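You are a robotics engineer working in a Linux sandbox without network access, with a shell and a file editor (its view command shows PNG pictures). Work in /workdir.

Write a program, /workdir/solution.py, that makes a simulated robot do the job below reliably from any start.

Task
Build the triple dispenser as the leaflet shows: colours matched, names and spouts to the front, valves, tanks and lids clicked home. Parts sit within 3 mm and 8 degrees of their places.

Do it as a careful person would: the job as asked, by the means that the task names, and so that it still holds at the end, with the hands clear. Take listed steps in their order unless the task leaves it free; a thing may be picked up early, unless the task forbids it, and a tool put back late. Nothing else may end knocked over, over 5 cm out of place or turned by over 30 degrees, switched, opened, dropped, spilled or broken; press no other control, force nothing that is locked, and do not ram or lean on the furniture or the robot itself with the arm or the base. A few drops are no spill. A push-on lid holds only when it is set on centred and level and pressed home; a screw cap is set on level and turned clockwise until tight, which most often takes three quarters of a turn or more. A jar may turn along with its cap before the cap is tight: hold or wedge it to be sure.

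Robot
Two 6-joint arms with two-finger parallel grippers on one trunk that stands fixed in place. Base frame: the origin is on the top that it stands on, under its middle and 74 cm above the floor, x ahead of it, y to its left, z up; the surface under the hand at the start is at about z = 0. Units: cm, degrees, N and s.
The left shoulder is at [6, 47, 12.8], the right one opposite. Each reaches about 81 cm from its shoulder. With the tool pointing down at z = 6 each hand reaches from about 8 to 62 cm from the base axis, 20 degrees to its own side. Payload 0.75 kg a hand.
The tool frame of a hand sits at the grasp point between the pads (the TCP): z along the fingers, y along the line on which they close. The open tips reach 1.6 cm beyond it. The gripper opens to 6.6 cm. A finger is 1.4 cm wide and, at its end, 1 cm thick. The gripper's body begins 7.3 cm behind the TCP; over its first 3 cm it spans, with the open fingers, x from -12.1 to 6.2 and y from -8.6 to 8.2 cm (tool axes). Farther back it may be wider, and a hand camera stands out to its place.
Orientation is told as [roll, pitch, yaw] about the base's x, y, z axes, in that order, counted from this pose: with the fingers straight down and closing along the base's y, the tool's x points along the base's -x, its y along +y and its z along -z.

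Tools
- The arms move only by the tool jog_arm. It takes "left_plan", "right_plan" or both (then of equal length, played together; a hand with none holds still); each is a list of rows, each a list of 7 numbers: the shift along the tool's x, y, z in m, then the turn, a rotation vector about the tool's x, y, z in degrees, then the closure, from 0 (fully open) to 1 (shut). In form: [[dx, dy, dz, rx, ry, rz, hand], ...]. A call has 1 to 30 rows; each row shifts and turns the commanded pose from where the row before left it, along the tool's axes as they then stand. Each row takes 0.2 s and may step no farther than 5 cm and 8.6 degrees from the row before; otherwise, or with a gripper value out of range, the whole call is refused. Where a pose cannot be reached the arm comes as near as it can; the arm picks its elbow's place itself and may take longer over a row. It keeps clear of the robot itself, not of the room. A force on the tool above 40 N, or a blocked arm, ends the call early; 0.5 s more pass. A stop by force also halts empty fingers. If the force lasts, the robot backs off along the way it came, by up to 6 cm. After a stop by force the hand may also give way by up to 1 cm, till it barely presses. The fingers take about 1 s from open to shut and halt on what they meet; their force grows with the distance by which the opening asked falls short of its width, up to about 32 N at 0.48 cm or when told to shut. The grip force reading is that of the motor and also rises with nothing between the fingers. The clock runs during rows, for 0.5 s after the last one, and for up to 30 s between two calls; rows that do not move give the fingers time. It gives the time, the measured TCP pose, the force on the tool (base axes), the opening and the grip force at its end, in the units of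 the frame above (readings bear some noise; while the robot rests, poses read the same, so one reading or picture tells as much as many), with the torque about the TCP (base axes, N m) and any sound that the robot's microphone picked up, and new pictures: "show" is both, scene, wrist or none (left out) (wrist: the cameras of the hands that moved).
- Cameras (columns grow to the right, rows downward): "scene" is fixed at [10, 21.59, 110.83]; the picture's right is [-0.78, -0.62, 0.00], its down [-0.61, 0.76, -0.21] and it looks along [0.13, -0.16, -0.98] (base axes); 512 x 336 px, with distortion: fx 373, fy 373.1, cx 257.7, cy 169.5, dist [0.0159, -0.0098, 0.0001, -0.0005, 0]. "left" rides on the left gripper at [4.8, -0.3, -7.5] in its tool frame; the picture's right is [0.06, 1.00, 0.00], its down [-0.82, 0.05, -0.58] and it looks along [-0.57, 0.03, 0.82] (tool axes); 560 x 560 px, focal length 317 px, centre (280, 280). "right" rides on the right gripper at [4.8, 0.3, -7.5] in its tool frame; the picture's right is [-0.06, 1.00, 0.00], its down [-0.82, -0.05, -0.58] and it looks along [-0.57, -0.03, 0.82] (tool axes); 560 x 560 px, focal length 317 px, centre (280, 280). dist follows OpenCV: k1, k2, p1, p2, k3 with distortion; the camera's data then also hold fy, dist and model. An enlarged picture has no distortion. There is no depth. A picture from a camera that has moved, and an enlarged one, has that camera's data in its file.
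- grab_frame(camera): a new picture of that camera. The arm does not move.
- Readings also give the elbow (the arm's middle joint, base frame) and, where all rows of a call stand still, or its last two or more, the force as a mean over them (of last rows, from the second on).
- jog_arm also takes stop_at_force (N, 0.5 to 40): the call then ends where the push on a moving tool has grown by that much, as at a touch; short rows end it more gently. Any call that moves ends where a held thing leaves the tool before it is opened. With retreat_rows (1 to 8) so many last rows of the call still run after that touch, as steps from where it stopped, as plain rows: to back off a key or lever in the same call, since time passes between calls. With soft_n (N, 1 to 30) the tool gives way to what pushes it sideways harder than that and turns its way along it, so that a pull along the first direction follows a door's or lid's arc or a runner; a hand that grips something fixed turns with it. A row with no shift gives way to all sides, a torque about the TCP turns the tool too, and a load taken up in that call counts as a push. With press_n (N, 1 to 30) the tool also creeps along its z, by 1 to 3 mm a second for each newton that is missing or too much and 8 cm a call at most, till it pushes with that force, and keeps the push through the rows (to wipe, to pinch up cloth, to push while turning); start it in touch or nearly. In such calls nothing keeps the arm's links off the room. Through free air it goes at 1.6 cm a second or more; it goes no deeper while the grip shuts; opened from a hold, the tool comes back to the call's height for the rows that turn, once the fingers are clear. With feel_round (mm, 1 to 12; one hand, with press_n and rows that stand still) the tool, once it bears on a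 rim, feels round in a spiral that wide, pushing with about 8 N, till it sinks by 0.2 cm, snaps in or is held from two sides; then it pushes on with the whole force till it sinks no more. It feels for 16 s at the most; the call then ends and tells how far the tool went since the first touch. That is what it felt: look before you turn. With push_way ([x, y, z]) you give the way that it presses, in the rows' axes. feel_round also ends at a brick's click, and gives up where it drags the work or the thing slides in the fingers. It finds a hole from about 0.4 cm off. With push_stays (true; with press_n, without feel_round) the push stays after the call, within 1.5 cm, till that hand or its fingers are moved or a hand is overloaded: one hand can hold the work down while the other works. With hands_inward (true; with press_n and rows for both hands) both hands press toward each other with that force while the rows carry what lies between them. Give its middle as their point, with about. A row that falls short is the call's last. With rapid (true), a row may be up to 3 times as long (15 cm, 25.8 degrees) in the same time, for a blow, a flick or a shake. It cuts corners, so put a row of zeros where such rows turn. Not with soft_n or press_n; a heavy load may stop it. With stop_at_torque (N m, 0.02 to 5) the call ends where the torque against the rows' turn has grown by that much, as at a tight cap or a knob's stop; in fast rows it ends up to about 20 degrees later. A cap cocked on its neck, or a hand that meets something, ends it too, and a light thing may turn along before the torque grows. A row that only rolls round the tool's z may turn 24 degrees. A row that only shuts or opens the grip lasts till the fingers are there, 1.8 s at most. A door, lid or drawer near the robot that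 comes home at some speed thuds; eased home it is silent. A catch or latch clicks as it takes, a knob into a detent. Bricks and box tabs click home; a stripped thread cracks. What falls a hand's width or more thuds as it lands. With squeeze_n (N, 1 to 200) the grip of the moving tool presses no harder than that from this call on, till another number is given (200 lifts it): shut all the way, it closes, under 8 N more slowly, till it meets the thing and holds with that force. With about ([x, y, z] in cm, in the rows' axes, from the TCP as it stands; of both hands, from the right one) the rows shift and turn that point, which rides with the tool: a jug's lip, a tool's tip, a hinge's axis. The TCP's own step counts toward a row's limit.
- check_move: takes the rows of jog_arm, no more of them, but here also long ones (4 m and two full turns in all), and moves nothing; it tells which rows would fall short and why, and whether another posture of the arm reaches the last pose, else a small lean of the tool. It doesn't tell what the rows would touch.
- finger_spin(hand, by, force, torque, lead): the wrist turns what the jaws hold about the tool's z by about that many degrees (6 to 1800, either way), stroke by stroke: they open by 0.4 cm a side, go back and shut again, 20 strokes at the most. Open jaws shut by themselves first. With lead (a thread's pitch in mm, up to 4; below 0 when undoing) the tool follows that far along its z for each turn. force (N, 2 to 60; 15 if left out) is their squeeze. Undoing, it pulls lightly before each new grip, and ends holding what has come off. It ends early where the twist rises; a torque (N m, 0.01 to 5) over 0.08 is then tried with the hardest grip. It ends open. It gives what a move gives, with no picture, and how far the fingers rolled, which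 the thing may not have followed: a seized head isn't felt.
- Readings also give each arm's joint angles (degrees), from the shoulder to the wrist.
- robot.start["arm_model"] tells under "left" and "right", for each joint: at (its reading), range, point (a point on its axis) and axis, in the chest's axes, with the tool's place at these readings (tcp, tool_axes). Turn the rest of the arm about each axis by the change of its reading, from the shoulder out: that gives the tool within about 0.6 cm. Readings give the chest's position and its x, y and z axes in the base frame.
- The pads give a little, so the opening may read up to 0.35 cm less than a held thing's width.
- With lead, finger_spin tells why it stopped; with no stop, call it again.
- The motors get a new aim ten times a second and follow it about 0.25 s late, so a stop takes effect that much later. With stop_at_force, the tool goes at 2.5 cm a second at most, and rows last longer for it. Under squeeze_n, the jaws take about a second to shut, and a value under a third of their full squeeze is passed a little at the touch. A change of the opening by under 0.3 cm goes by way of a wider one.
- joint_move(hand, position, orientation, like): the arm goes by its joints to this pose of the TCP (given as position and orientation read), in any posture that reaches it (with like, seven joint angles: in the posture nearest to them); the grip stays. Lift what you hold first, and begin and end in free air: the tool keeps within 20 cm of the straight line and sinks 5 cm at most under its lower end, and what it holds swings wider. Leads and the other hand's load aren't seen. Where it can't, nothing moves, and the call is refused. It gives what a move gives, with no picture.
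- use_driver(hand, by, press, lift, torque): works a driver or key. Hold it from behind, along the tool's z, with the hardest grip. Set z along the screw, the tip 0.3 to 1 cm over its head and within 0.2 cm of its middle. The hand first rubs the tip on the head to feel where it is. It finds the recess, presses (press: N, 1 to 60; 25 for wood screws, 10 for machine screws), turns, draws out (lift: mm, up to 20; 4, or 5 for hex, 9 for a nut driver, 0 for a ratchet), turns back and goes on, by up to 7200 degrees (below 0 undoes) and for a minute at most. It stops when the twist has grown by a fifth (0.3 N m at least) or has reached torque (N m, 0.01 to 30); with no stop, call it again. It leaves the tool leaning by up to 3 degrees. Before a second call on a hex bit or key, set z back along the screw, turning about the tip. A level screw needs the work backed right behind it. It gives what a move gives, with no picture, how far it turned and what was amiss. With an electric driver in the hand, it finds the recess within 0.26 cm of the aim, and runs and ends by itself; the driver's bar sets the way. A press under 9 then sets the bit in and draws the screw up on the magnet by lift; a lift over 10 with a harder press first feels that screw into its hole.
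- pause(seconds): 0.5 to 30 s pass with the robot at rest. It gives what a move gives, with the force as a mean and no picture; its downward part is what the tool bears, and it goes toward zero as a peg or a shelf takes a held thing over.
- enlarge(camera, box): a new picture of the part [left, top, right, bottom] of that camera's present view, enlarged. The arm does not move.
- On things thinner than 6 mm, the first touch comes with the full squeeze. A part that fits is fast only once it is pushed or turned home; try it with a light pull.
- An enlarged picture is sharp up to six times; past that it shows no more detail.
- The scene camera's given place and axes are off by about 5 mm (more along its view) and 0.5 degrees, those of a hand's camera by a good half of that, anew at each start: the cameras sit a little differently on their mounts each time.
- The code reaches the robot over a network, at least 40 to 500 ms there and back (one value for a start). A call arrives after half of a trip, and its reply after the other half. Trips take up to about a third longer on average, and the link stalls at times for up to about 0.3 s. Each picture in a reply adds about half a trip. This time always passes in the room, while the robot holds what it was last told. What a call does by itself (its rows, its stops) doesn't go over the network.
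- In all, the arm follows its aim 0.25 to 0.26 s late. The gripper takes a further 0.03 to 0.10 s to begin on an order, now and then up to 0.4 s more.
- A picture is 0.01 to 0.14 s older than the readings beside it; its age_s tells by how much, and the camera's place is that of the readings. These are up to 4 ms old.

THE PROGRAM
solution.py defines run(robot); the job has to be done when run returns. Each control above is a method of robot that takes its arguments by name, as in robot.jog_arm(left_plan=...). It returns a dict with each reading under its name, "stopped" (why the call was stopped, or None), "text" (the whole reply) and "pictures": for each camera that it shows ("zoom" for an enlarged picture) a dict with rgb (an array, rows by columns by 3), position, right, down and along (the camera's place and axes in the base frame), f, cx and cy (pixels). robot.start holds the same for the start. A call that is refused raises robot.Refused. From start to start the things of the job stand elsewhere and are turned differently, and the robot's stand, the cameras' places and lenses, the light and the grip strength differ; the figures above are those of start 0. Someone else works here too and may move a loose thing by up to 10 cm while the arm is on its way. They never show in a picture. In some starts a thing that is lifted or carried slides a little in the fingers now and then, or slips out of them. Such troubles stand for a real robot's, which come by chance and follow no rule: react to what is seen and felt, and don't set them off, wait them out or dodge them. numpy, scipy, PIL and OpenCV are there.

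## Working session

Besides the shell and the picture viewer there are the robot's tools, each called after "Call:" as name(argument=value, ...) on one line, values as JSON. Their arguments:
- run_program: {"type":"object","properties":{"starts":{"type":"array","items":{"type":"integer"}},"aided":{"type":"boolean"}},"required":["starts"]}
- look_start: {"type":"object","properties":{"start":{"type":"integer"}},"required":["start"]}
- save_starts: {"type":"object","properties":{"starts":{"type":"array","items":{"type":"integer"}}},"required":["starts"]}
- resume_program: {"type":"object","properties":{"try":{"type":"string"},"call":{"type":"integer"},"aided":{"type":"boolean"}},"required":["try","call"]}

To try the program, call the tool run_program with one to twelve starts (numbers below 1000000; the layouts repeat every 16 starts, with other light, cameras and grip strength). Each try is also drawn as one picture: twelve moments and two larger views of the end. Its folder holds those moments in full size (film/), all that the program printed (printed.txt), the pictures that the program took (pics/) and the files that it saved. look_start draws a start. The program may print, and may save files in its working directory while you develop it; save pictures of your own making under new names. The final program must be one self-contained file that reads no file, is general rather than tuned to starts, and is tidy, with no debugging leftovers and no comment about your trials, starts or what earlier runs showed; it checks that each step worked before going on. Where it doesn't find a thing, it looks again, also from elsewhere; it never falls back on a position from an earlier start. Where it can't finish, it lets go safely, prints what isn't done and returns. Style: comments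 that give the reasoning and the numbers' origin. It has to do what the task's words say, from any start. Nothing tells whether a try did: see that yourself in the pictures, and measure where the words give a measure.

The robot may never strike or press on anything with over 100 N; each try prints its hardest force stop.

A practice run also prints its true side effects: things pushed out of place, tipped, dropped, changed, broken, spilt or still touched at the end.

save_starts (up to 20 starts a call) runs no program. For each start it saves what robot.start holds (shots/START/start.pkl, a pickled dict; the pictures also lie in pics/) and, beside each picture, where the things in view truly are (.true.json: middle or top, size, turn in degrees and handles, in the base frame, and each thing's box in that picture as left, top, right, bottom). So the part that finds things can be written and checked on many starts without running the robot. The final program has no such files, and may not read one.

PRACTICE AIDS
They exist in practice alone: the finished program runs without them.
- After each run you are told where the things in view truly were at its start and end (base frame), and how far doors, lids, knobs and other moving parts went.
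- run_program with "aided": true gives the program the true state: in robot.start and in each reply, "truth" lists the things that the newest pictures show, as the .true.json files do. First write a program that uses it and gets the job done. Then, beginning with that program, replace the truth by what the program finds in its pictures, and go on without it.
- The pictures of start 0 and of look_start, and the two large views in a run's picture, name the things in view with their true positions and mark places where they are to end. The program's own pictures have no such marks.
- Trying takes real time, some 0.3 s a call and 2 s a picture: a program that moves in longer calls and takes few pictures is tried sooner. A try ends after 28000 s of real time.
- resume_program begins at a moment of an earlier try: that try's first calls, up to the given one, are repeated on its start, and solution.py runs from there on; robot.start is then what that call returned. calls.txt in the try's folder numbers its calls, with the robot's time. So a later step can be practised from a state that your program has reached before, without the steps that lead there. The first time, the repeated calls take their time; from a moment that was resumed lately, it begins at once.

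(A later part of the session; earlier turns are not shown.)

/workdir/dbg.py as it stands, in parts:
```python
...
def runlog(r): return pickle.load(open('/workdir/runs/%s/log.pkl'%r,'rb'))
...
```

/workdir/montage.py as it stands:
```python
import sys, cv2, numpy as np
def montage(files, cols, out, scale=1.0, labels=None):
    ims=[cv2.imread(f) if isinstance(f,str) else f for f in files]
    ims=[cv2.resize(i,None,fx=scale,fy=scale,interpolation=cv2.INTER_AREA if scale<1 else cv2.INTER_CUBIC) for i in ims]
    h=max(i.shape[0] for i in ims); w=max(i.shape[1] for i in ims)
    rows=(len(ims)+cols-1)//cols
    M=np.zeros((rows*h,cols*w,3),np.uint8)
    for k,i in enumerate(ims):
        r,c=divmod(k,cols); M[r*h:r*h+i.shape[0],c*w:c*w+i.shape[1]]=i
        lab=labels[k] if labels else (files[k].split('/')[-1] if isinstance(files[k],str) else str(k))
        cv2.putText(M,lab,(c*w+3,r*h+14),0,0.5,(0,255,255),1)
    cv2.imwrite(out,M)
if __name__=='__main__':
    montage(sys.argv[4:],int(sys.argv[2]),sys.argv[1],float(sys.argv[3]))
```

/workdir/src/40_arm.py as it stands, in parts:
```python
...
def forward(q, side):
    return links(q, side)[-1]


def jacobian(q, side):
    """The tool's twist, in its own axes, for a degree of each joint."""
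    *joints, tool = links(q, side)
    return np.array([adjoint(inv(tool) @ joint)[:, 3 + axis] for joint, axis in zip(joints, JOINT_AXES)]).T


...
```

Call:
run_program(starts=[12,3], aided=true)

```text
start 12: the program ran to its end; ended at 508 s after 380 calls; force stops 0; side effects: none; picture: runs/010_start12/film.png
truly, at the start (base frame, cm): name plate middle [17.5, 3.0, 1.2], turned -28.0 degrees; rubber seal middle [25.0, 48.5, 0.5], turned 35.0 degrees; strainer middle [50.3, 24.6, 1.5], turned -146.0 degrees; name plate middle [54.1, -11.5, 1.2], turned -109.0 degrees; rubber seal middle [43.5, 23.2, 0.5], turned -110.0 degrees; strainer middle [45.4, 1.8, 1.5], turned -66.0 degrees; name plate middle [23.6, -10.6, 1.2], turned -144.0 degrees; rubber seal middle [21.0, 21.3, 0.5], turned -178.0 degrees; strainer middle [35.1, -21.1, 1.5], turned -72.0 degrees; dosing valve middle [21.7, 37.0, 2.6], turned -4.0 degrees; dispenser tank middle [57.3, 36.2, 4.0], turned -86.0 degrees; tank lid middle [50.7, -29.9, 1.2], turned -25.0 degrees; dosing valve middle [30.9, 30.5, 2.6], turned -103.0 degrees; dispenser tank middle [54.5, 47.3, 4.0], turned -63.0 degrees; tank lid middle [31.9, -9.7, 1.2], turned -67.0 degrees; dosing valve middle [30.3, 39.6, 2.6], turned -79.0 degrees
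truly, at the end (base frame, cm): name plate middle [17.5, 3.0, 1.2], turned -28.0 degrees; rubber seal middle [25.0, 48.5, 0.5], turned 35.0 degrees; strainer middle [50.3, 24.6, 1.5], turned -146.0 degrees; name plate middle [54.1, -11.5, 1.2], turned -109.0 degrees; rubber seal middle [43.5, 23.2, 0.5], turned -110.0 degrees; strainer middle [45.4, 1.8, 1.5], turned -66.0 degrees; name plate middle [23.6, -10.6, 1.2], turned -144.0 degrees; rubber seal middle [21.0, 21.3, 0.5], turned -178.0 degrees; strainer middle [35.1, -21.1, 1.5], turned -72.0 degrees; dosing valve middle [21.7, 37.0, 2.6], turned -4.0 degrees; dispenser tank middle [57.3, 36.2, 4.0], turned -86.0 degrees; tank lid middle [50.7, -29.9, 1.2], turned -25.0 degrees; dosing valve middle [30.9, 30.5, 2.6], turned -103.0 degrees; dispenser tank middle [54.5, 47.3, 4.0], turned -63.0 degrees; tank lid middle [31.9, -9.7, 1.2], turned -67.0 degrees; dosing valve middle [30.3, 39.6, 2.6], turned -79.0 degrees
left 56 4.0 [60.34 60.55  2.36]
7.21 2.06 | 7.10 2.29 | 6.79 1.87 | 6.42 1.66 | 5.95 2.02 | 5.64 1.77 | 5.59 2.09 | 5.32 2.38 | 4.86 1.61 | 4.72 2.3 | 4.33 1.87 | 4.18 2.55 | 3.85 2.26 | 3.39 2.01 | 2.97 2.2 | 2.81 1.46 | 2.52 1.84 | 2.32 2.13 | 2.02 2.25 | 1.71 2.05 | 1.58 7.39 | 1.57 14.94 | 
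left 46 4.0 [49.99 60.45  2.36]
7.06 2.2 | 6.74 2.36 | 6.37 2.29 | 6.05 2.51 | 5.81 2.4 | 5.58 2.27 | 5.22 1.8 | 4.94 2.44 | 4.60 2.3 | 4.26 2.63 | 3.95 2.2 | 3.60 1.88 | 3.36 2.16 | 3.15 2.04 | 2.87 2.42 | 2.56 2.19 | 2.22 2.34 | 1.98 2.59 | 1.64 2.72 | 1.61 9.07 | 1.59 15.11 | 
left 34 4.0 [39.99 46.41  2.36]
6.95 2.51 | 6.64 2.7 | 6.33 2.4 | 6.06 2.75 | 5.72 2.64 | 5.45 2.9 | 5.16 2.78 | 4.83 2.74 | 4.56 2.66 | 4.29 2.97 | 3.92 2.64 | 3.54 2.6 | 3.35 2.62 | 3.07 2.81 | 2.79 2.55 | 2.44 2.44 | 2.08 2.48 | 1.86 2.75 | 1.59 8.77 | 1.59 15.08 | 
right 54 4.0 [ 58.62 -34.85   2.36]
6.23 2.38 | 5.93 1.84 | 5.62 2.13 | 5.34 2.0 | 4.95 1.94 | 4.61 2.13 | 4.41 2.01 | 4.05 1.77 | 3.66 1.99 | 3.47 2.02 | 3.25 2.27 | 2.95 1.46 | 2.76 2.03 | 2.43 1.93 | 1.97 1.61 | 1.75 1.94 | 1.68 13.11 | 1.67 13.19 | 1.67 17.33 | 
right 40 4.0 [ 44.97 -38.     2.36]
6.76 2.28 | 6.45 2.13 | 6.21 2.5 | 5.98 2.2 | 5.60 2.48 | 5.34 2.27 | 5.09 2.43 | 4.72 2.4 | 4.48 2.33 | 4.04 2.26 | 3.80 2.13 | 3.56 2.16 | 3.29 2.22 | 3.04 2.15 | 2.65 1.99 | 2.31 2.29 | 2.07 2.07 | 1.67 1.8 | 1.64 13.29 | 1.64 18.62 |

start 3: the program ran to its end; ended at 510 s after 379 calls; force stops 0; side effects: none; picture: runs/010_start3/film.png
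truly, at the start (base frame, cm): name plate middle [25.9, -28.7, 1.2], turned 62.0 degrees; strainer middle [20.1, 6.1, 1.5], turned -56.0 degrees; name plate middle [51.5, -9.8, 1.2], turned 132.0 degrees; rubber seal middle [37.2, 27.1, 0.5], turned 146.0 degrees; strainer middle [46.7, 18.3, 1.5], turned -60.0 degrees; name plate middle [51.8, -3.0, 1.2], turned -152.0 degrees; rubber seal middle [38.0, 34.9, 0.5], turned 89.0 degrees; strainer middle [56.8, -18.5, 1.5], turned 5.0 degrees; dosing valve middle [19.6, 38.5, 2.6], turned -64.0 degrees; dispenser tank middle [47.5, 38.3, 4.0], turned -104.0 degrees; tank lid middle [43.1, -30.0, 1.2], turned 62.0 degrees; dosing valve middle [28.7, 29.0, 2.6], turned -72.0 degrees; dispenser tank middle [34.8, 54.8, 4.0], turned -98.0 degrees; tank lid middle [43.9, -4.4, 1.2], turned -117.0 degrees; dosing valve middle [36.1, 41.7, 2.6], turned -74.0 degrees; dispenser tank middle [45.2, 26.7, 4.0], turned -104.0 degrees
truly, at the end (base frame, cm): name plate middle [25.9, -28.7, 1.2], turned 62.0 degrees; rubber seal middle [53.4, 49.4, 0.5], turned 150.0 degrees; strainer middle [20.1, 6.1, 1.5], turned -56.0 degrees; name plate middle [51.5, -9.8, 1.2], turned 132.0 degrees; rubber seal middle [37.2, 27.1, 0.5], turned 146.0 degrees; strainer middle [46.7, 18.3, 1.5], turned -60.0 degrees; name plate middle [51.8, -3.0, 1.2], turned -152.0 degrees; rubber seal middle [38.0, 34.9, 0.5], turned 89.0 degrees; strainer middle [56.8, -18.5, 1.5], turned 5.0 degrees; dosing valve middle [19.6, 38.5, 2.6], turned -64.0 degrees; dispenser tank middle [47.5, 38.3, 4.0], turned -104.0 degrees; tank lid middle [43.1, -30.0, 1.2], turned 62.0 degrees; dosing valve middle [28.7, 29.0, 2.6], turned -72.0 degrees; dispenser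 tank middle [34.8, 54.8, 4.0], turned -98.0 degrees; tank lid middle [43.9, -4.4, 1.2], turned -117.0 degrees; dosing valve middle [36.1, 41.7, 2.6], turned -74.0 degrees
left 56 4.0 [61.79 51.88  2.36]
7.90 2.26 | 7.71 2.64 | 7.41 2.62 | 7.09 2.22 | 6.55 2.23 | 6.09 2.24 | 5.95 1.94 | 5.70 2.07 | 5.50 2.39 | 5.12 1.98 | 4.96 2.33 | 4.68 2.53 | 4.32 2.24 | 4.01 2.35 | 3.74 2.48 | 3.37 2.39 | 3.16 1.79 | 2.88 2.11 | 2.59 1.6 | 2.32 2.11 | 1.95 2.0 | 1.90 6.0 | 1.88 12.16 | 1.87 17.41 | 
left 46 4.0 [51.15 55.78  2.36]
6.84 2.42 | 6.66 2.4 | 6.25 2.57 | 5.96 2.58 | 5.63 2.3 | 5.43 2.4 | 5.14 2.33 | 4.78 2.2 | 4.48 2.45 | 4.18 2.18 | 3.89 2.34 | 3.57 2.15 | 3.31 2.28 | 3.05 2.23 | 2.76 2.05 | 2.43 2.57 | 2.05 2.16 | 1.86 5.12 | 1.84 12.08 | 1.83 18.61 | 
left 34 4.0 [17.63 15.05  2.36]
6.79 2.4 | 6.47 2.61 | 6.19 2.79 | 5.83 1.89 | 5.56 2.55 | 5.23 2.53 | 4.84 2.72 | 4.65 2.84 | 4.41 2.32 | 4.08 2.34 | 3.90 2.31 | 3.56 2.33 | 3.25 2.62 | 3.00 2.51 | 2.61 2.28 | 2.29 2.48 | 1.96 2.39 | 1.63 2.58 | 1.57 9.78 | 1.57 20.27 | 
right 54 4.0 [ 57.06 -29.42   2.36]
5.84 2.48 | 5.52 2.51 | 5.24 1.54 | 5.06 2.3 | 4.69 1.94 | 4.33 1.98 | 4.07 2.03 | 3.67 1.87 | 3.58 2.45 | 3.22 2.33 | 2.94 2.01 | 2.71 2.07 | 2.41 2.18 | 2.09 2.24 | 1.95 6.81 | 1.94 12.53 | 1.94 17.14 | 
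right 40 4.0 [19.68 -9.41  2.36]
7.04 2.42 | 6.82 2.6 | 6.53 2.65 | 6.14 2.36 | 5.90 2.36 | 5.67 2.49 | 5.36 2.46 | 5.03 2.49 | 4.76 2.62 | 4.47 2.53 | 4.13 2.32 | 3.77 2.38 | 3.56 2.35 | 3.20 2.19 | 2.91 2.37 | 2.57 2.43 | 2.25 2.26 | 2.01 2.23 | 1.73 3.65 | 1.72 15.8 |
```

```bash
cd /workdir && cat > an3.py <<'E'
from dbg import *
for run in ('010_start12','010_start3'):
    L=[l for l in runlog(run) if l['tag'] not in('','go')]
    X=[];Y=[]
    for l in L:
        q=l['q']; T=forward(q,l['side']); J=jacobian(q,l['side']); R=T[:3,:3]
        F=np.array(l['M'] or l['F']); Tq=np.array(l['T'])
        l['tau']=J[:3].T@(R.T@F)/100*180/np.pi+J[3:].T@(R.T@Tq)
        l['e']=l['cmd']-q
    for side in('left','right'):
        E=np.array([l['e'] for l in L if l['side']==side]); TA=np.array([l['tau'] for l in L if l['side']==side])
        print(run,side)
        for j in range(6):
            A=np.c_[E[:,j],np.ones(len(E))]; c=np.linalg.lstsq(A,-TA[:,j],rcond=None)[0]
            print('  j',j,'k Nm/deg %.3f  off %.3f  res %.3f  erange %.2f %.2f'%(c[0],c[1],np.std(A@c+TA[:,j]),E[:,j].min(),E[:,j].max()))
    import itertools
    for tag,g in itertools.groupby(L,key=lambda l:l['tag']):
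        g=list(g); print('%-16s'%tag,'q',g[-1]['q'].round(0),'e',np.mean([l['e'] for l in g[-3:]],0),'dq',g[-1]['q']-g[-4]['q'] if len(g)>3 else '')
E
python3 an3.py | head -90
```

```text
010_start12 left
  j 0 k Nm/deg -0.313  off -0.006  res 0.112  erange -0.18 0.08
  j 1 k Nm/deg 0.728  off 0.529  res 1.162  erange -2.97 1.23
  j 2 k Nm/deg 2.291  off 0.546  res 0.877  erange -1.11 0.70
  j 3 k Nm/deg -0.001  off 0.002  res 0.051  erange 0.01 0.81
  j 4 k Nm/deg -0.566  off -0.056  res 0.729  erange -0.93 0.80
  j 5 k Nm/deg 0.020  off -0.002  res 0.025  erange -0.60 0.30
010_start12 right
  j 0 k Nm/deg -0.102  off 0.064  res 0.094  erange 0.01 0.46
  j 1 k Nm/deg 1.034  off 0.760  res 1.540  erange -2.51 0.94
  j 2 k Nm/deg 2.703  off 0.439  res 0.794  erange -1.06 0.77
  j 3 k Nm/deg -0.036  off -0.039  res 0.045  erange -1.53 -0.96
  j 4 k Nm/deg -0.780  off -0.146  res 0.638  erange -1.26 0.61
  j 5 k Nm/deg -0.013  off 0.013  res 0.023  erange 0.04 1.19
left 56 up       q [13. 47. 37.  3. 97. -1.] e [-0.01 -0.3  -0.42  0.37  0.05  0.18] dq [ 0.04  0.1  -3.07  0.02  2.57  0.06]
left 56 down     q [13. 47. 45.  3. 89. -1.] e [-0.09 -0.69  0.36  0.43 -0.32 -0.13] dq [ 0.05 -0.    1.93 -0.09 -2.23 -0.05]
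left 56 in       q [13. 44. 53.  3. 85. -1.] e [-0.08 -2.57  0.36  0.4  -0.27 -0.15] dq [-0.01 -1.94  3.54  0.01 -1.6  -0.08]
left 56 out      q [13. 46. 46.  3. 88. -1.] e [-0.1   0.2  -0.49  0.46  0.17 -0.04] dq [ 0.01  1.69 -4.4   0.01  2.01 -0.  ]
left 56 down2    q [13. 46. 46.  3. 87. -1.] e [-0.09 -0.02  0.54  0.45 -0.51 -0.06] dq [-0.    0.21  0.48 -0.   -0.6  -0.03]
left 56 touch    q [13. 49. 54.  3. 77. -2.] e [-0.05  0.38  0.34  0.57 -0.59 -0.22] dq [-0.01  0.31  0.29  0.01 -0.6   0.06]
left 56 leave    q [13. 49. 39.  3. 94. -1.] e [-0.04 -1.97 -0.09  0.47 -0.07  0.11] dq [ -0.02   0.11 -13.2    0.06  13.69   0.6 ]
left 46 up       q [16. 22. 84.  2. 76. -1.] e [-0.05 -0.92 -1.    0.42  0.65  0.02] dq [-0.02  0.02 -1.47  0.07  2.15  0.05]
left 46 down     q [16. 23. 87.  2. 70. -1.] e [-0.04  0.37  0.06  0.54 -0.02 -0.17] dq [-0.01  0.79  1.3  -0.08 -2.19 -0.07]
left 46 in       q [16. 22. 91.  2. 68. -1.] e [-0.07 -1.67 -0.03  0.63 -0.02 -0.26] dq [ 0.01 -0.47  2.01  0.   -0.64 -0.02]
left 46 out      q [16. 22. 88.  2. 69. -1.] e [-0.08  0.31 -0.93  0.61  0.53 -0.23] dq [-0.    0.37 -2.16 -0.01  0.79  0.03]
left 46 down2    q [16. 23. 88.  2. 69. -1.] e [-0.07  0.47 -0.21  0.62 -0.11 -0.26] dq [-0.02  0.32  0.15  0.01 -0.57 -0.04]
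left 46 touch    q [16. 28. 92.  2. 60. -1.] e [-0.1   0.84 -0.02  0.79 -0.43 -0.57] dq [-0.01  0.17  0.56  0.02 -0.73  0.06]
left 46 leave    q [16. 23. 83.  2. 75. -1.] e [-0.09 -1.92 -0.89  0.6   0.56 -0.03] dq [-0.01 -4.23 -8.47 -0.19 12.69  0.73]
left 34 up       q [ -2.   1. 112.   3.  68.  -1.] e [ 0.01 -1.15 -0.63  0.14  0.36  0.26] dq [ 0.02 -0.31 -1.36 -0.05  2.27  0.14]
left 34 down     q [ -2.   3. 116.   3.  61.  -1.] e [-0.01  0.57  0.    0.26  0.06 -0.11] dq [ 0.01  1.12  1.3   0.06 -2.31 -0.12]
left 34 in       q [ -2.   2. 119.   3.  60.  -2.] e [ 0.01 -1.32  0.23  0.27  0.06 -0.06] dq [-0.01 -0.5   1.32  0.   -0.21 -0.12]
left 34 out      q [ -2.   3. 117.   3.  60.  -2.] e [ 0.02  0.51 -0.8   0.25  0.56  0.04] dq [-0.02  0.58 -1.56 -0.    0.08 -0.01]
left 34 down2    q [ -2.   4. 117.   3.  59.  -2.] e [ 0.03  0.63 -0.05  0.27 -0.01 -0.09] dq [-0.02  0.32  0.11  0.03 -0.83 -0.07]
left 34 touch    q [ -2.  10. 121.   3.  48.  -2.] e [-0.03  0.93  0.02  0.33 -0.21 -0.3 ] dq [ 0.02  0.61  0.33  0.05 -1.04  0.04]
left 34 leave    q [ -2.   2. 113.   2.  67.  -1.] e [ 0.01 -1.35 -0.59  0.02  0.34  0.21] dq [ 0.06 -7.39 -7.07 -1.12 13.73  1.13]
right 54 up      q [16. 41. 51. -2. 87.  2.] e [ 0.29 -0.12 -0.87 -1.11  0.42  0.27] dq [ 0.04 -0.07 -2.29  0.01  2.36 -0.05]
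right 54 down    q [16. 42. 56. -2. 81.  2.] e [ 0.29  0.18  0.07 -1.11 -0.14  0.6 ] dq [-0.01  0.23  1.92 -0.01 -2.05 -0.02]
right 54 in      q [16. 40. 62. -2. 78.  2.] e [ 0.3  -2.32  0.55 -1.18 -0.37  0.69] dq [ 0.01 -1.25  2.82 -0.   -1.16  0.06]
right 54 out     q [16. 42. 56. -2. 80.  2.] e [ 0.29  0.02 -0.37 -1.11  0.23  0.5 ] dq [ 0.    1.52 -3.6  -0.    1.59  0.04]
right 54 down2   q [16. 42. 57. -2. 79.  2.] e [ 0.29 -0.11  0.32 -1.12 -0.17  0.53] dq [-0.    0.08  0.47 -0.01 -0.75  0.03]
right 54 touch   q [16. 45. 61. -2. 72.  2.] e [ 0.2   0.53  0.58 -1.16 -0.86  0.64] dq [-0.   -0.1   0.35 -0.01 -0.35  0.02]
right 54 leave   q [14. 42. 51. -1. 86. -0.] e [ 0.15 -1.81 -0.43 -1.03  0.18  0.21] dq [-1.91 -2.42 -9.39  1.29 11.23 -2.36]
right 40 up      q [14. 12. 99. -2. 69. -1.] e [ 0.42 -1.35 -0.59 -1.12  0.35  0.74] dq [-0.   -0.19 -1.39 -0.09  2.18 -0.05]
right 40 down    q [ 14.  13. 102.  -2.  62.  -1.] e [ 0.41  0.46  0.01 -1.32 -0.08  1.09] dq [-0.01  0.92  1.16  0.07 -2.18  0.04]
right 40 in      q [ 14.  12. 106.  -2.  61.  -0.] e [ 0.31 -1.48  0.3  -1.28 -0.18  0.95] dq [ 0.14 -0.52  1.57 -0.03 -0.44  0.27]
right 40 out     q [ 14.  13. 103.  -2.  62.  -0.] e [ 0.31  0.44 -0.87 -1.29  0.4   0.89] dq [-0.05  0.42 -1.74  0.04  0.62 -0.09]
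right 40 down2   q [ 14.  14. 103.  -2.  61.  -0.] e [ 0.33  0.44 -0.13 -1.33 -0.18  0.97] dq [-0.01  0.19  0.07 -0.   -0.76  0.02]
right 40 touch   q [ 14.  19. 107.  -3.  51.   0.] e [ 0.18  0.59  0.23 -1.5  -0.47  1.12] dq [ 0.02  0.59  0.05 -0.03 -0.64  0.16]
right 40 leave   q [14. 13. 99. -1. 67. -1.] e [ 0.04 -1.58 -0.62 -1.13  0.35  0.49] dq [-0.21 -5.91 -7.09  1.62 12.49 -1.14]
010_start3 left
  j 0 k Nm/deg 0.012  off -0.000  res 0.122  erange -0.25 0.66
  j 1 k Nm/deg 1.003  off 0.934  res 1.473  erange -2.74 1.06
  j 2 k Nm/deg 2.079  off 0.146  res 1.013  erange -1.53 1.14
  j 3 k Nm/deg -0.011  off -0.001  res 0.062  erange -0.76 1.00
  j 4 k Nm/deg -0.663  off -0.154  res 0.742  erange -1.46 0.67
  j 5 k Nm/deg 0.006  off 0.000  res 0.022  erange -0.79 0.99
010_start3 right
  j 0 k Nm/deg 0.113  off -0.020  res 0.137  erange -0.03 0.36
  j 1 k Nm/deg 0.888  off 0.542  res 1.373  erange -2.95 1.00
  j 2 k Nm/deg 2.425  off 0.101  res 1.078  erange -0.90 0.95
  j 3 k Nm/deg -0.003  off -0.006  res 0.062  erange -0.80 0.62
  j 4 k Nm/deg -0.824  off -0.131  res 0.752  erange -1.03 0.56
  j 5 k Nm/deg 0.021  off -0.003  res 0.023  erange -0.46 0.54
left 56 up       q [ 4. 47. 37.  5. 97. -1.] e [-0.02 -0.12 -0.44  0.64  0.13  0.18] dq [-0.01  0.38 -3.73  0.03  3.03  0.24]
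left 56 down     q [ 4. 46. 45.  5. 90. -2.] e [-0.05 -0.53  0.99  0.63 -0.66 -0.22] dq [-0.    0.02  1.62  0.01 -1.94 -0.06]
left 56 in       q [ 4. 44. 53.  5. 86. -2.] e [-0.04 -2.58  0.77  0.68 -0.38 -0.31] dq [-0.02 -2.07  3.8   0.01 -1.82 -0.17]
left 56 out      q [ 4. 46. 46.  5. 89. -2.] e [-0.04 -0.17 -0.12  0.64 -0.09 -0.02] dq [-0.    2.21 -5.04  0.    2.33 -0.01]
left 56 down2    q [ 4. 46. 47.  5. 88. -2.] e [-0.02 -0.19  0.42  0.63 -0.34 -0.09] dq [-0.04 -0.17  1.21  0.01 -1.14 -0.03]
left 56 touch    q [ 4. 49. 54.  5. 78. -3.] e [ 0.01  0.22  0.94  0.76 -1.09 -0.24] dq [-0.02 -0.01  0.17  0.   -0.16 -0.03]
left 56 leave    q [ 3. 49. 39.  4. 95. -1.] e [-0.01 -1.43 -0.06  0.59 -0.08  0.03] dq [  0.     0.5  -13.88  -0.96  14.47   1.74]
left 46 up       q [10. 23. 82.  5. 77. -1.] e [-0.21 -1.73 -0.04  0.71 -0.05 -0.39] dq [-0.02 -0.04 -1.23 -0.03  1.95  0.24]
left 46 down     q [10. 23. 86.  5. 71. -2.] e [-0.13  0.04  0.19  0.84 -0.15 -0.45] dq [-0.22  0.24  1.87  0.06 -2.37 -0.63]
left 46 in       q [ 9. 23. 90.  5. 69. -2.] e [ 0.   -1.78  0.25  0.86 -0.26 -0.46] dq [-0.01 -0.52  1.86  0.02 -0.63 -0.07]
left 46 out      q [10. 24. 87.  5. 71. -2.] e [-0.06 -0.05 -0.38  0.84  0.07 -0.38] dq [ 0.01  0.71 -2.1  -0.02  0.79  0.08]
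left 46 down2    q [10. 24. 87.  5. 70. -2.] e [-0.08  0.18  0.01  0.86 -0.19 -0.43] dq [ 0.02  0.51  0.13  0.01 -0.44 -0.02]
left 46 touch    q [10. 28. 91.  5. 61. -2.] e [-0.08  0.5   0.37  0.95 -0.64 -0.74] dq [-0.    0.16  0.2   0.02 -0.46 -0.05]
left 46 leave    q [10. 23. 83.  4. 76. -1.] e [-0.09 -1.7  -0.98  0.6   0.26 -0.29] dq [-0.05 -5.02 -7.08 -1.19 11.65  1.22]
left 34 up       q [-72.   2. 112.   6.  69.  -2.] e [ 0.57 -1.07 -0.75 -0.75 -0.01  0.9 ] dq [-0.05 -0.96 -1.39  0.01  2.34  0.17]
left 34 down     q [-72.   4. 115.   6.  62.  -2.] e [ 0.48  0.45  0.47 -0.54 -0.64  0.35] dq [ 0.04  0.92  1.11  0.11 -2.13 -0.21]
left 34 in       q [-72.   3. 118.   6.  61.  -3.] e [ 0.43 -1.18  0.46 -0.45 -0.39  0.44] dq [-0.02 -0.82  1.74  0.04 -0.61 -0.1 ]
left 34 out      q [-72.   4. 116.   6.  62.  -3.] e [ 0.39  0.44 -0.64 -0.48  0.15  0.45] dq [-0.01  0.97 -1.69 -0.02  0.32  0.03]
left 34 down2    q [-72.   5. 116.   6.  60.  -3.] e [ 0.34  0.47 -0.01 -0.46 -0.14  0.38] dq [ 0.02  0.54  0.15  0.05 -0.79 -0.08]
left 34 touch    q [-72.  11. 120.   7.  50.  -4.] e [ 0.42  0.64  0.39 -0.47 -0.61  0.63] dq [-0.11  0.32  0.49  0.09 -0.9  -0.25]
left 34 leave    q [-72.   2. 113.   5.  67.  -2.] e [ 0.49 -1.25 -0.71 -0.66  0.3   0.82] dq [-0.09 -7.98 -6.28 -1.61 13.4   1.6 ]
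right 54 up      q [22. 43. 50. -5. 87.  1.] e [ 0.06 -1.14 -0.33 -0.55  0.24  0.02] dq [-0.03 -0.08 -1.79  0.01  2.05 -0.3 ]
right 54 down    q [22. 43. 56. -5. 81.  1.] e [ 0.14 -0.34  0.04 -0.65 -0.13  0.44] dq [-0.01  0.01  1.54 -0.02 -1.85  0.15]
right 54 in      q [22. 41. 62. -5. 78.  1.] e [ 0.14 -2.16  0.43 -0.67 -0.1   0.48] dq [-0.   -1.69  3.52 -0.03 -1.73  0.05]
right 54 out     q [22. 42. 57. -5. 80.  1.] e [ 0.17  0.34 -0.62 -0.64  0.34  0.27] dq [ 0.01  1.3  -3.03  0.02  1.53 -0.03]
right 54 down2   q [22. 43. 56. -5. 80.  1.] e [ 0.18  0.1   0.35 -0.65 -0.24  0.34] dq [ 0.01  0.03  0.22 -0.02 -0.75 -0.02]
right 54 touch   q [22. 45. 60. -5. 73.  2.] e [ 0.08  0.66  0.54 -0.79 -0.75  0.51] dq [-0.01  0.07  0.17 -0.01 -0.24  0.02]
```

```bash
cd /workdir && cat >> an3.py <<'E'
    if run.endswith('12'):
        for l in L:
            if l['tag'].startswith(('left 46','left 56')): print('@%-14s'%l['tag'],l['q'][[1,2,4]],'e',l['e'],'tau',-l['tau'],np.array(l['M'] or l['F']),l['T'])
E
python3 an3.py | grep '^@left 46' | cut -c9-
```

```text
 up     [21.82 86.6  71.21] e [-0.01  0.4  -0.81  0.49  0.72 -0.19] tau [ 0.02  0.11 -0.48  0.   -0.29  0.02] [-2.14 -0.72  0.07] [0.07, -0.15, 0.01]
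 up     [21.84 86.3  71.99] e [-0.03  0.14 -0.94  0.49  0.6  -0.11] tau [ 0.21 -0.59 -1.79  0.08 -0.91 -0.03] [-5.17 -1.99 -1.28] [0.07, -0.18, -0.04]
 up     [21.84 85.88 72.71] e [-0.04 -0.08 -0.96  0.49  0.55 -0.12] tau [-0.03 -0.81 -1.72 -0.02 -0.77 -0.01] [-4.54 -1.29 -1.8 ] [0.08, -0.15, -0.02]
 up     [21.88 85.37 73.37] e [-0.06 -0.35 -0.9   0.49  0.55 -0.13] tau [ 0.06 -0.75 -1.46  0.01 -0.6  -0.03] [-3.74 -1.2  -1.78] [0.07, -0.17, -0.04]
 up     [21.8  85.01 73.92] e [-0.04 -0.48 -1.    0.49  0.67  0.  ] tau [-0.08 -0.96 -1.73  0.01 -0.72  0.01] [-4.28 -1.13 -2.17] [0.04, -0.15, 0.0]
 up     [21.84 84.56 74.63] e [-0.07 -0.73 -1.02  0.49  0.65 -0.03] tau [ 0.02 -1.03 -1.35  0.02 -0.43 -0.01] [-2.7  -0.85 -2.38] [0.05, -0.12, -0.02]
 up     [21.87 84.05 75.21] e [-0.05 -0.95 -0.99  0.39  0.74  0.03] tau [-0.06 -0.87 -1.28 -0.07 -0.41 -0.03] [-2.92 -0.68 -2.16] [0.1, -0.16, -0.04]
 up     [21.81 83.54 76.07] e [-0.02 -1.08 -0.98  0.39  0.56  0.06] tau [-0.14 -0.89 -1.01 -0.04 -0.16  0.02] [-2.   -0.33 -2.39] [0.08, -0.22, 0.01]
 down   [21.82 83.49 76.02] e [-0.07 -0.9  -0.43  0.5  -0.07 -0.05] tau [-0.01 -0.48  0.01 -0.04  0.09 -0.01] [ 1.38  0.45 -0.67] [-0.02, 0.21, 0.0]
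 down   [21.82 83.5  75.41] e [-0.07 -0.71  0.04  0.5  -0.14 -0.06] tau [ 0.08  0.36  1.14 -0.06  0.55 -0.02] [3.57 0.94 1.03] [0.01, 0.2, -0.01]
 down   [21.79 84.2  74.54] e [-0.08 -0.47 -0.18  0.5   0.06 -0.07] tau [0.09 0.52 1.43 0.01 0.72 0.02] [4.24 1.04 1.23] [-0.03, 0.15, 0.03]
 down   [21.8  84.53 74.  ] e [-0.09 -0.26 -0.06  0.5  -0.08 -0.08] tau [-0.02  0.63  1.17 -0.02  0.45  0.02] [3.03 0.92 1.58] [-0.05, 0.17, 0.03]
 down   [21.78 84.85 73.39] e [-0.05 -0.03  0.07  0.5  -0.14 -0.16] tau [ 0.01  0.73  1.11  0.01  0.35 -0.02] [2.55 0.79 1.86] [-0.09, 0.17, -0.01]
 down   [21.81 85.37 72.65] e [-0.04  0.17 -0.01  0.5  -0.06 -0.15] tau [-0.11  1.07  1.14 -0.09  0.21  0.  ] [1.83 0.8  2.63] [-0.03, 0.19, 0.01]
 down   [21.82 85.66 72.15] e [-0.07  0.4   0.13  0.5  -0.22 -0.19] tau [-0.    1.05  0.77 -0.04 -0.04 -0.01] [0.62 0.2  2.63] [-0.03, 0.17, 0.0]
 down   [22.08 86.21 71.25] e [-0.02  0.38 -0.01  0.5   0.03 -0.14] tau [ 0.03  1.01  0.81  0.03 -0.01  0.06] [0.95 0.07 2.57] [-0.05, 0.19, 0.07]
 down   [22.35 86.47 70.7 ] e [-0.02  0.36  0.13  0.5  -0.09 -0.15] tau [-0.08  1.03  0.79 -0.04  0.01 -0.03] [0.68 0.43 2.52] [-0.07, 0.14, -0.02]
 down   [22.61 86.95 69.97] e [-0.06  0.37  0.04  0.61 -0.   -0.22] tau [0.05 1.   0.89 0.05 0.08 0.04] [1.23 0.15 2.44] [-0.06, 0.16, 0.05]
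 in     [22.6  87.76 69.67] e [-0.07 -0.08 -0.03  0.61  0.02 -0.24] tau [ 0.18  0.85  1.13  0.03  0.34 -0.02] [2.42 0.35 1.92] [-0.03, 0.14, -0.01]
 in     [22.59 88.36 69.37] e [-0.08 -0.52  0.09  0.62  0.04 -0.25] tau [ 0.03  0.65  1.26 -0.01  0.49 -0.01] [3.25 0.94 1.44] [-0.06, 0.17, 0.0]
 in     [22.62 89.18 69.13] e [-0.06 -1.   -0.01  0.62  0.02 -0.24] tau [ 0.03  0.68  1.65 -0.02  0.78  0.  ] [4.5  1.31 1.27] [-0.04, 0.15, 0.01]
 in     [22.57 89.92 68.83] e [-0.08 -1.4  -0.05  0.62  0.06 -0.26] tau [ 0.    0.29  1.82 -0.02  1.04 -0.01] [5.9  1.83 0.25] [-0.07, 0.18, 0.0]
 in     [22.47 90.72 68.64] e [-0.06 -1.74 -0.14  0.63 -0.01 -0.25] tau [ 0.1  -0.04  2.01  0.    1.31  0.01] [ 7.34  1.98 -0.71] [-0.04, 0.21, 0.02]
 in     [22.15 91.19 68.48] e [-0.07 -1.87  0.09  0.63 -0.11 -0.26] tau [0.25 0.03 2.1  0.11 1.37 0.01] [ 7.5   1.69 -0.65] [-0.08, 0.15, 0.02]
 out    [22.11 91.21 68.4 ] e [-0.08 -1.38 -0.63  0.62  0.23 -0.25] tau [ 0.1  -0.66 -0.02  0.06  0.2   0.01] [ 1.54  0.21 -1.47] [-0.04, 0.11, 0.01]
 out    [22.05 90.83 68.45] e [-0.09 -0.87 -0.96  0.62  0.44 -0.26] tau [-0.04 -1.12 -1.32  0.01 -0.38 -0.01] [-2.27 -0.59 -2.39] [0.02, -0.07, -0.01]
 out    [22.06 90.16 68.6 ] e [-0.08 -0.44 -1.    0.61  0.55 -0.24] tau [ 0.17 -0.96 -1.49  0.08 -0.56 -0.04] [-3.13 -1.29 -1.96] [0.02, -0.1, -0.04]
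 out    [22.09 89.43 68.91] e [-0.08 -0.02 -0.98  0.61  0.51 -0.23] tau [-0.18 -0.71 -1.6  -0.05 -0.69 -0.01] [-4.38 -0.89 -1.49] [0.05, -0.19, -0.02]
 out    [22.12 88.53 69.18] e [-0.08  0.4  -0.8   0.6   0.51 -0.23] tau [-0.11 -0.51 -1.93  0.   -1.05  0.03] [-5.92 -1.63 -0.85] [0.06, -0.17, 0.02]
 out    [22.43 88.   69.39] e [-0.08  0.54 -1.01  0.6   0.57 -0.22] tau [-0.03 -0.55 -2.01  0.01 -1.07 -0.01] [-6.11 -1.79 -0.95] [0.06, -0.19, -0.02]
 down2  [22.4  88.03 69.29] e [-0.09  0.67 -0.89  0.61  0.43 -0.24] tau [-0.02 -0.15 -1.34 -0.04 -0.89 -0.05] [-4.4  -1.21  0.13] [0.02, -0.01, -0.05]
 down2  [22.68 87.81 69.44] e [-0.1   0.49 -0.52  0.61  0.04 -0.27] tau [ 0.01  0.21 -0.78 -0.02 -0.79 -0.02] [-2.94 -0.92  1.21] [-0.02, 0.18, -0.01]
 down2  [22.74 87.81 69.27] e [-0.09  0.53 -0.38  0.61 -0.04 -0.27] tau [-0.06  0.33 -0.37 -0.02 -0.56 -0.02] [-1.82 -0.41  1.36] [-0.06, 0.18, -0.01]
 down2  [22.93 87.86 69.04] e [-0.08  0.45 -0.29  0.62 -0.05 -0.25] tau [ 0.09  0.44 -0.34 -0.02 -0.58 -0.04] [-1.89 -0.72  1.61] [-0.02, 0.18, -0.03]
 down2  [23.05 87.92 68.85] e [-0.07  0.43 -0.22  0.62 -0.1  -0.25] tau [ 0.1   0.52 -0.11  0.03 -0.45 -0.04] [-1.19 -0.53  1.72] [-0.07, 0.18, -0.03]
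 down2  [23.07 87.96 68.7 ] e [-0.07  0.52 -0.12  0.62 -0.19 -0.26] tau [-0.02  0.68  0.22  0.01 -0.23  0.03] [-0.56 -0.19  1.83] [-0.04, 0.11, 0.03]
 touch  [23.32 88.05 68.16] e [-0.08  0.48  0.06  0.62 -0.13 -0.27] tau [-0.08  0.84  0.58 -0.08 -0.09 -0.02] [0.4  0.34 2.2 ] [-0.03, 0.19, -0.01]
 touch  [23.62 88.21 67.69] e [-0.05  0.39  0.17  0.62 -0.15 -0.35] tau [-0.16  0.96  0.77 -0.07  0.01 -0.02] [0.75 0.62 2.36] [-0.07, 0.16, -0.01]
 touch  [23.87 88.57 67.09] e [-0.04  0.37  0.06  0.62 -0.02 -0.34] tau [ 0.01  0.98  0.85 -0.04  0.09 -0.03] [1.05 0.36 2.29] [-0.04, 0.13, -0.03]
 touch  [24.09 88.87 66.57] e [-0.04  0.37  0.01  0.62  0.02 -0.25] tau [ 0.14  1.07  0.96  0.06  0.11 -0.04] [1.34 0.17 2.51] [-0.1, 0.14, -0.03]
 touch  [24.25 89.1  66.17] e [-0.04  0.44  0.02  0.63 -0.06 -0.25] tau [ 0.14  0.99  0.81 -0.01  0.03 -0.04] [1.02 0.07 2.4 ] [-0.03, 0.17, -0.03]
 touch  [24.42 89.3  65.81] e [-0.02  0.51  0.06  0.63 -0.16 -0.25] tau [-0.04  0.91  0.73 -0.04 -0.    0.01] [0.87 0.32 2.27] [-0.03, 0.19, 0.02]
 touch  [24.73 89.54 65.26] e [-0.02  0.43  0.06  0.63 -0.09 -0.24] tau [0.12 0.72 0.61 0.06 0.01 0.  ] [ 0.91 -0.01  1.8 ] [-0.07, 0.15, 0.01]
 touch  [24.95 89.78 64.8 ] e [-0.03  0.46  0.04  0.63 -0.09 -0.26] tau [-0.12  0.97  0.75 -0.06 -0.03 -0.02] [0.75 0.53 2.44] [-0.08, 0.19, -0.01]
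 touch  [25.27 89.97 64.29] e [-0.01  0.38  0.08  0.64 -0.06 -0.24] tau [ 0.05  0.94  0.8   0.02  0.03 -0.01] [1.1  0.22 2.3 ] [-0.08, 0.18, 0.0]
 touch  [25.54 90.24 63.76] e [-0.03  0.37  0.03  0.64  0.02 -0.26] tau [-0.01  1.13  0.87 -0.04  0.04 -0.02] [0.87 0.31 2.63] [-0.04, 0.14, -0.01]
 touch  [25.78 90.49 63.26] e [-0.02  0.38 -0.02  0.64  0.05 -0.26] tau [0.09 0.94 0.83 0.07 0.07 0.03] [1.24 0.08 2.2 ] [-0.07, 0.16, 0.04]
 touch  [26.06 90.77 62.71] e [-0.02  0.36 -0.09  0.64  0.14 -0.26] tau [ 0.07  0.76  0.57  0.02 -0.02 -0.02] [0.64 0.07 1.88] [-0.06, 0.14, -0.01]
 touch  [26.28 90.91 62.34] e [-0.09  0.41 -0.04  0.76  0.05 -0.39] tau [-0.13  0.98  0.88 -0.03  0.13  0.02] [1.13 0.61 2.16] [-0.06, 0.11, 0.02]
 touch  [26.44 91.08 62.01] e [-0.09  0.5  -0.01  0.76 -0.08 -0.41] tau [-0.09  0.86  0.79 -0.01  0.07  0.03] [1.19 0.48 2.04] [-0.06, 0.18, 0.04]
 touch  [26.71 91.23 61.59] e [-0.05  0.51  0.02  0.77 -0.12 -0.38] tau [ 0.14  1.02  0.77  0.05  0.01 -0.02] [ 0.9  -0.01  2.42] [-0.08, 0.15, -0.01]
 touch  [27.02 91.36 61.15] e [-0.05  0.47  0.07  0.77 -0.12 -0.39] tau [0.08 0.94 0.75 0.04 0.04 0.  ] [0.96 0.09 2.19] [-0.07, 0.14, 0.01]
 touch  [27.38 91.49 60.66] e [-0.07  0.39  0.11  0.77 -0.09 -0.41] tau [-0.01  1.04  0.88  0.01  0.09  0.  ] [1.17 0.37 2.34] [-0.08, 0.14, 0.01]
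 touch  [27.61 91.61 60.31] e [-0.11  0.44  0.16  0.78 -0.19 -0.46] tau [ 0.2   1.13  0.85  0.09  0.04 -0.  ] [ 0.98 -0.16  2.59] [-0.08, 0.13, 0.0]
 touch  [27.75 92.12 59.66] e [-0.09  0.59 -0.18  0.78  0.01 -0.54] tau [ 0.18  1.16  0.78  0.09 -0.02  0.01] [ 0.71 -0.22  2.72] [-0.08, 0.13, 0.01]
 touch  [27.82 92.06 59.75] e [-0.1   0.81  0.04  0.8  -0.52 -0.58] tau [ 0.04  3.47  0.92  0.11 -0.93  0.01] [-3.17 -1.13  9.07] [-0.2, 0.23, 0.02]
 touch  [27.78 92.17 59.57] e [-0.1   1.14  0.08  0.81 -0.79 -0.6 ] tau [ 0.2   5.89  1.74  0.1  -1.41 -0.  ] [-4.83 -1.98 15.11] [-0.19, 0.36, 0.01]
 leave  [27.77 92.16 59.59] e [-0.1   0.66 -0.17  0.78 -0.06 -0.55] tau [-0.11  4.87  1.28  0.01 -1.02  0.  ] [-5.24 -1.36 11.95] [-0.09, -0.07, 0.0]
 leave  [27.79 92.07 59.77] e [-0.1   0.17 -0.35  0.76  0.5  -0.42] tau [-0.23  1.12  0.32 -0.07 -0.07  0.02] [-1.54  0.02  2.33] [0.05, -0.22, 0.01]
 leave  [27.84 91.96 60.54] e [-0.06 -0.35 -0.53  0.65  0.49 -0.21] tau [ 0.01 -0.43 -1.    0.02 -0.4  -0.03] [-2.79 -0.8  -0.64] [0.02, -0.18, -0.04]
 leave  [27.8  91.7  61.43] e [-0.06 -0.77 -0.57  0.65  0.35 -0.21] tau [-0.01 -0.86 -1.44  0.08 -0.52  0.02] [-3.45 -1.06 -1.46] [0.01, -0.2, 0.01]
 leave  [27.79 91.5  61.94] e [-0.04 -1.2  -0.7   0.65  0.6  -0.17] tau [-0.01 -1.08 -1.3  -0.   -0.35 -0.  ] [-2.55 -0.75 -2.14] [0.07, -0.16, -0.01]
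 leave  [27.73 91.34 62.67] e [-0.06 -1.57 -0.87  0.64  0.64 -0.18] tau [-0.07 -1.25 -0.94  0.04 -0.01  0.06] [-1.07 -0.28 -2.96] [0.06, -0.19, 0.05]
 leave  [27.76 90.89 63.49] e [-0.06 -2.02 -0.77  0.65  0.59 -0.07] tau [-0.01 -1.37 -0.77  0.03  0.15  0.01] [-0.22 -0.04 -3.38] [0.03, -0.17, 0.0]
 leave  [27.12 90.87 64.06] e [-0.04 -1.79 -1.11  0.53  0.8   0.01] tau [ 0.02 -1.39 -0.66  0.03  0.25  0.01] [ 0.23  0.03 -3.56] [0.05, -0.17, 0.0]
 leave  [23.5  82.87 75.35] e [-0.18 -1.96 -0.79  0.61  0.3  -0.04] tau [ 0.09 -1.56 -1.15  0.06 -0.01  0.03] [-0.8 -0.5 -3.7] [0.07, -0.14, 0.02]
```

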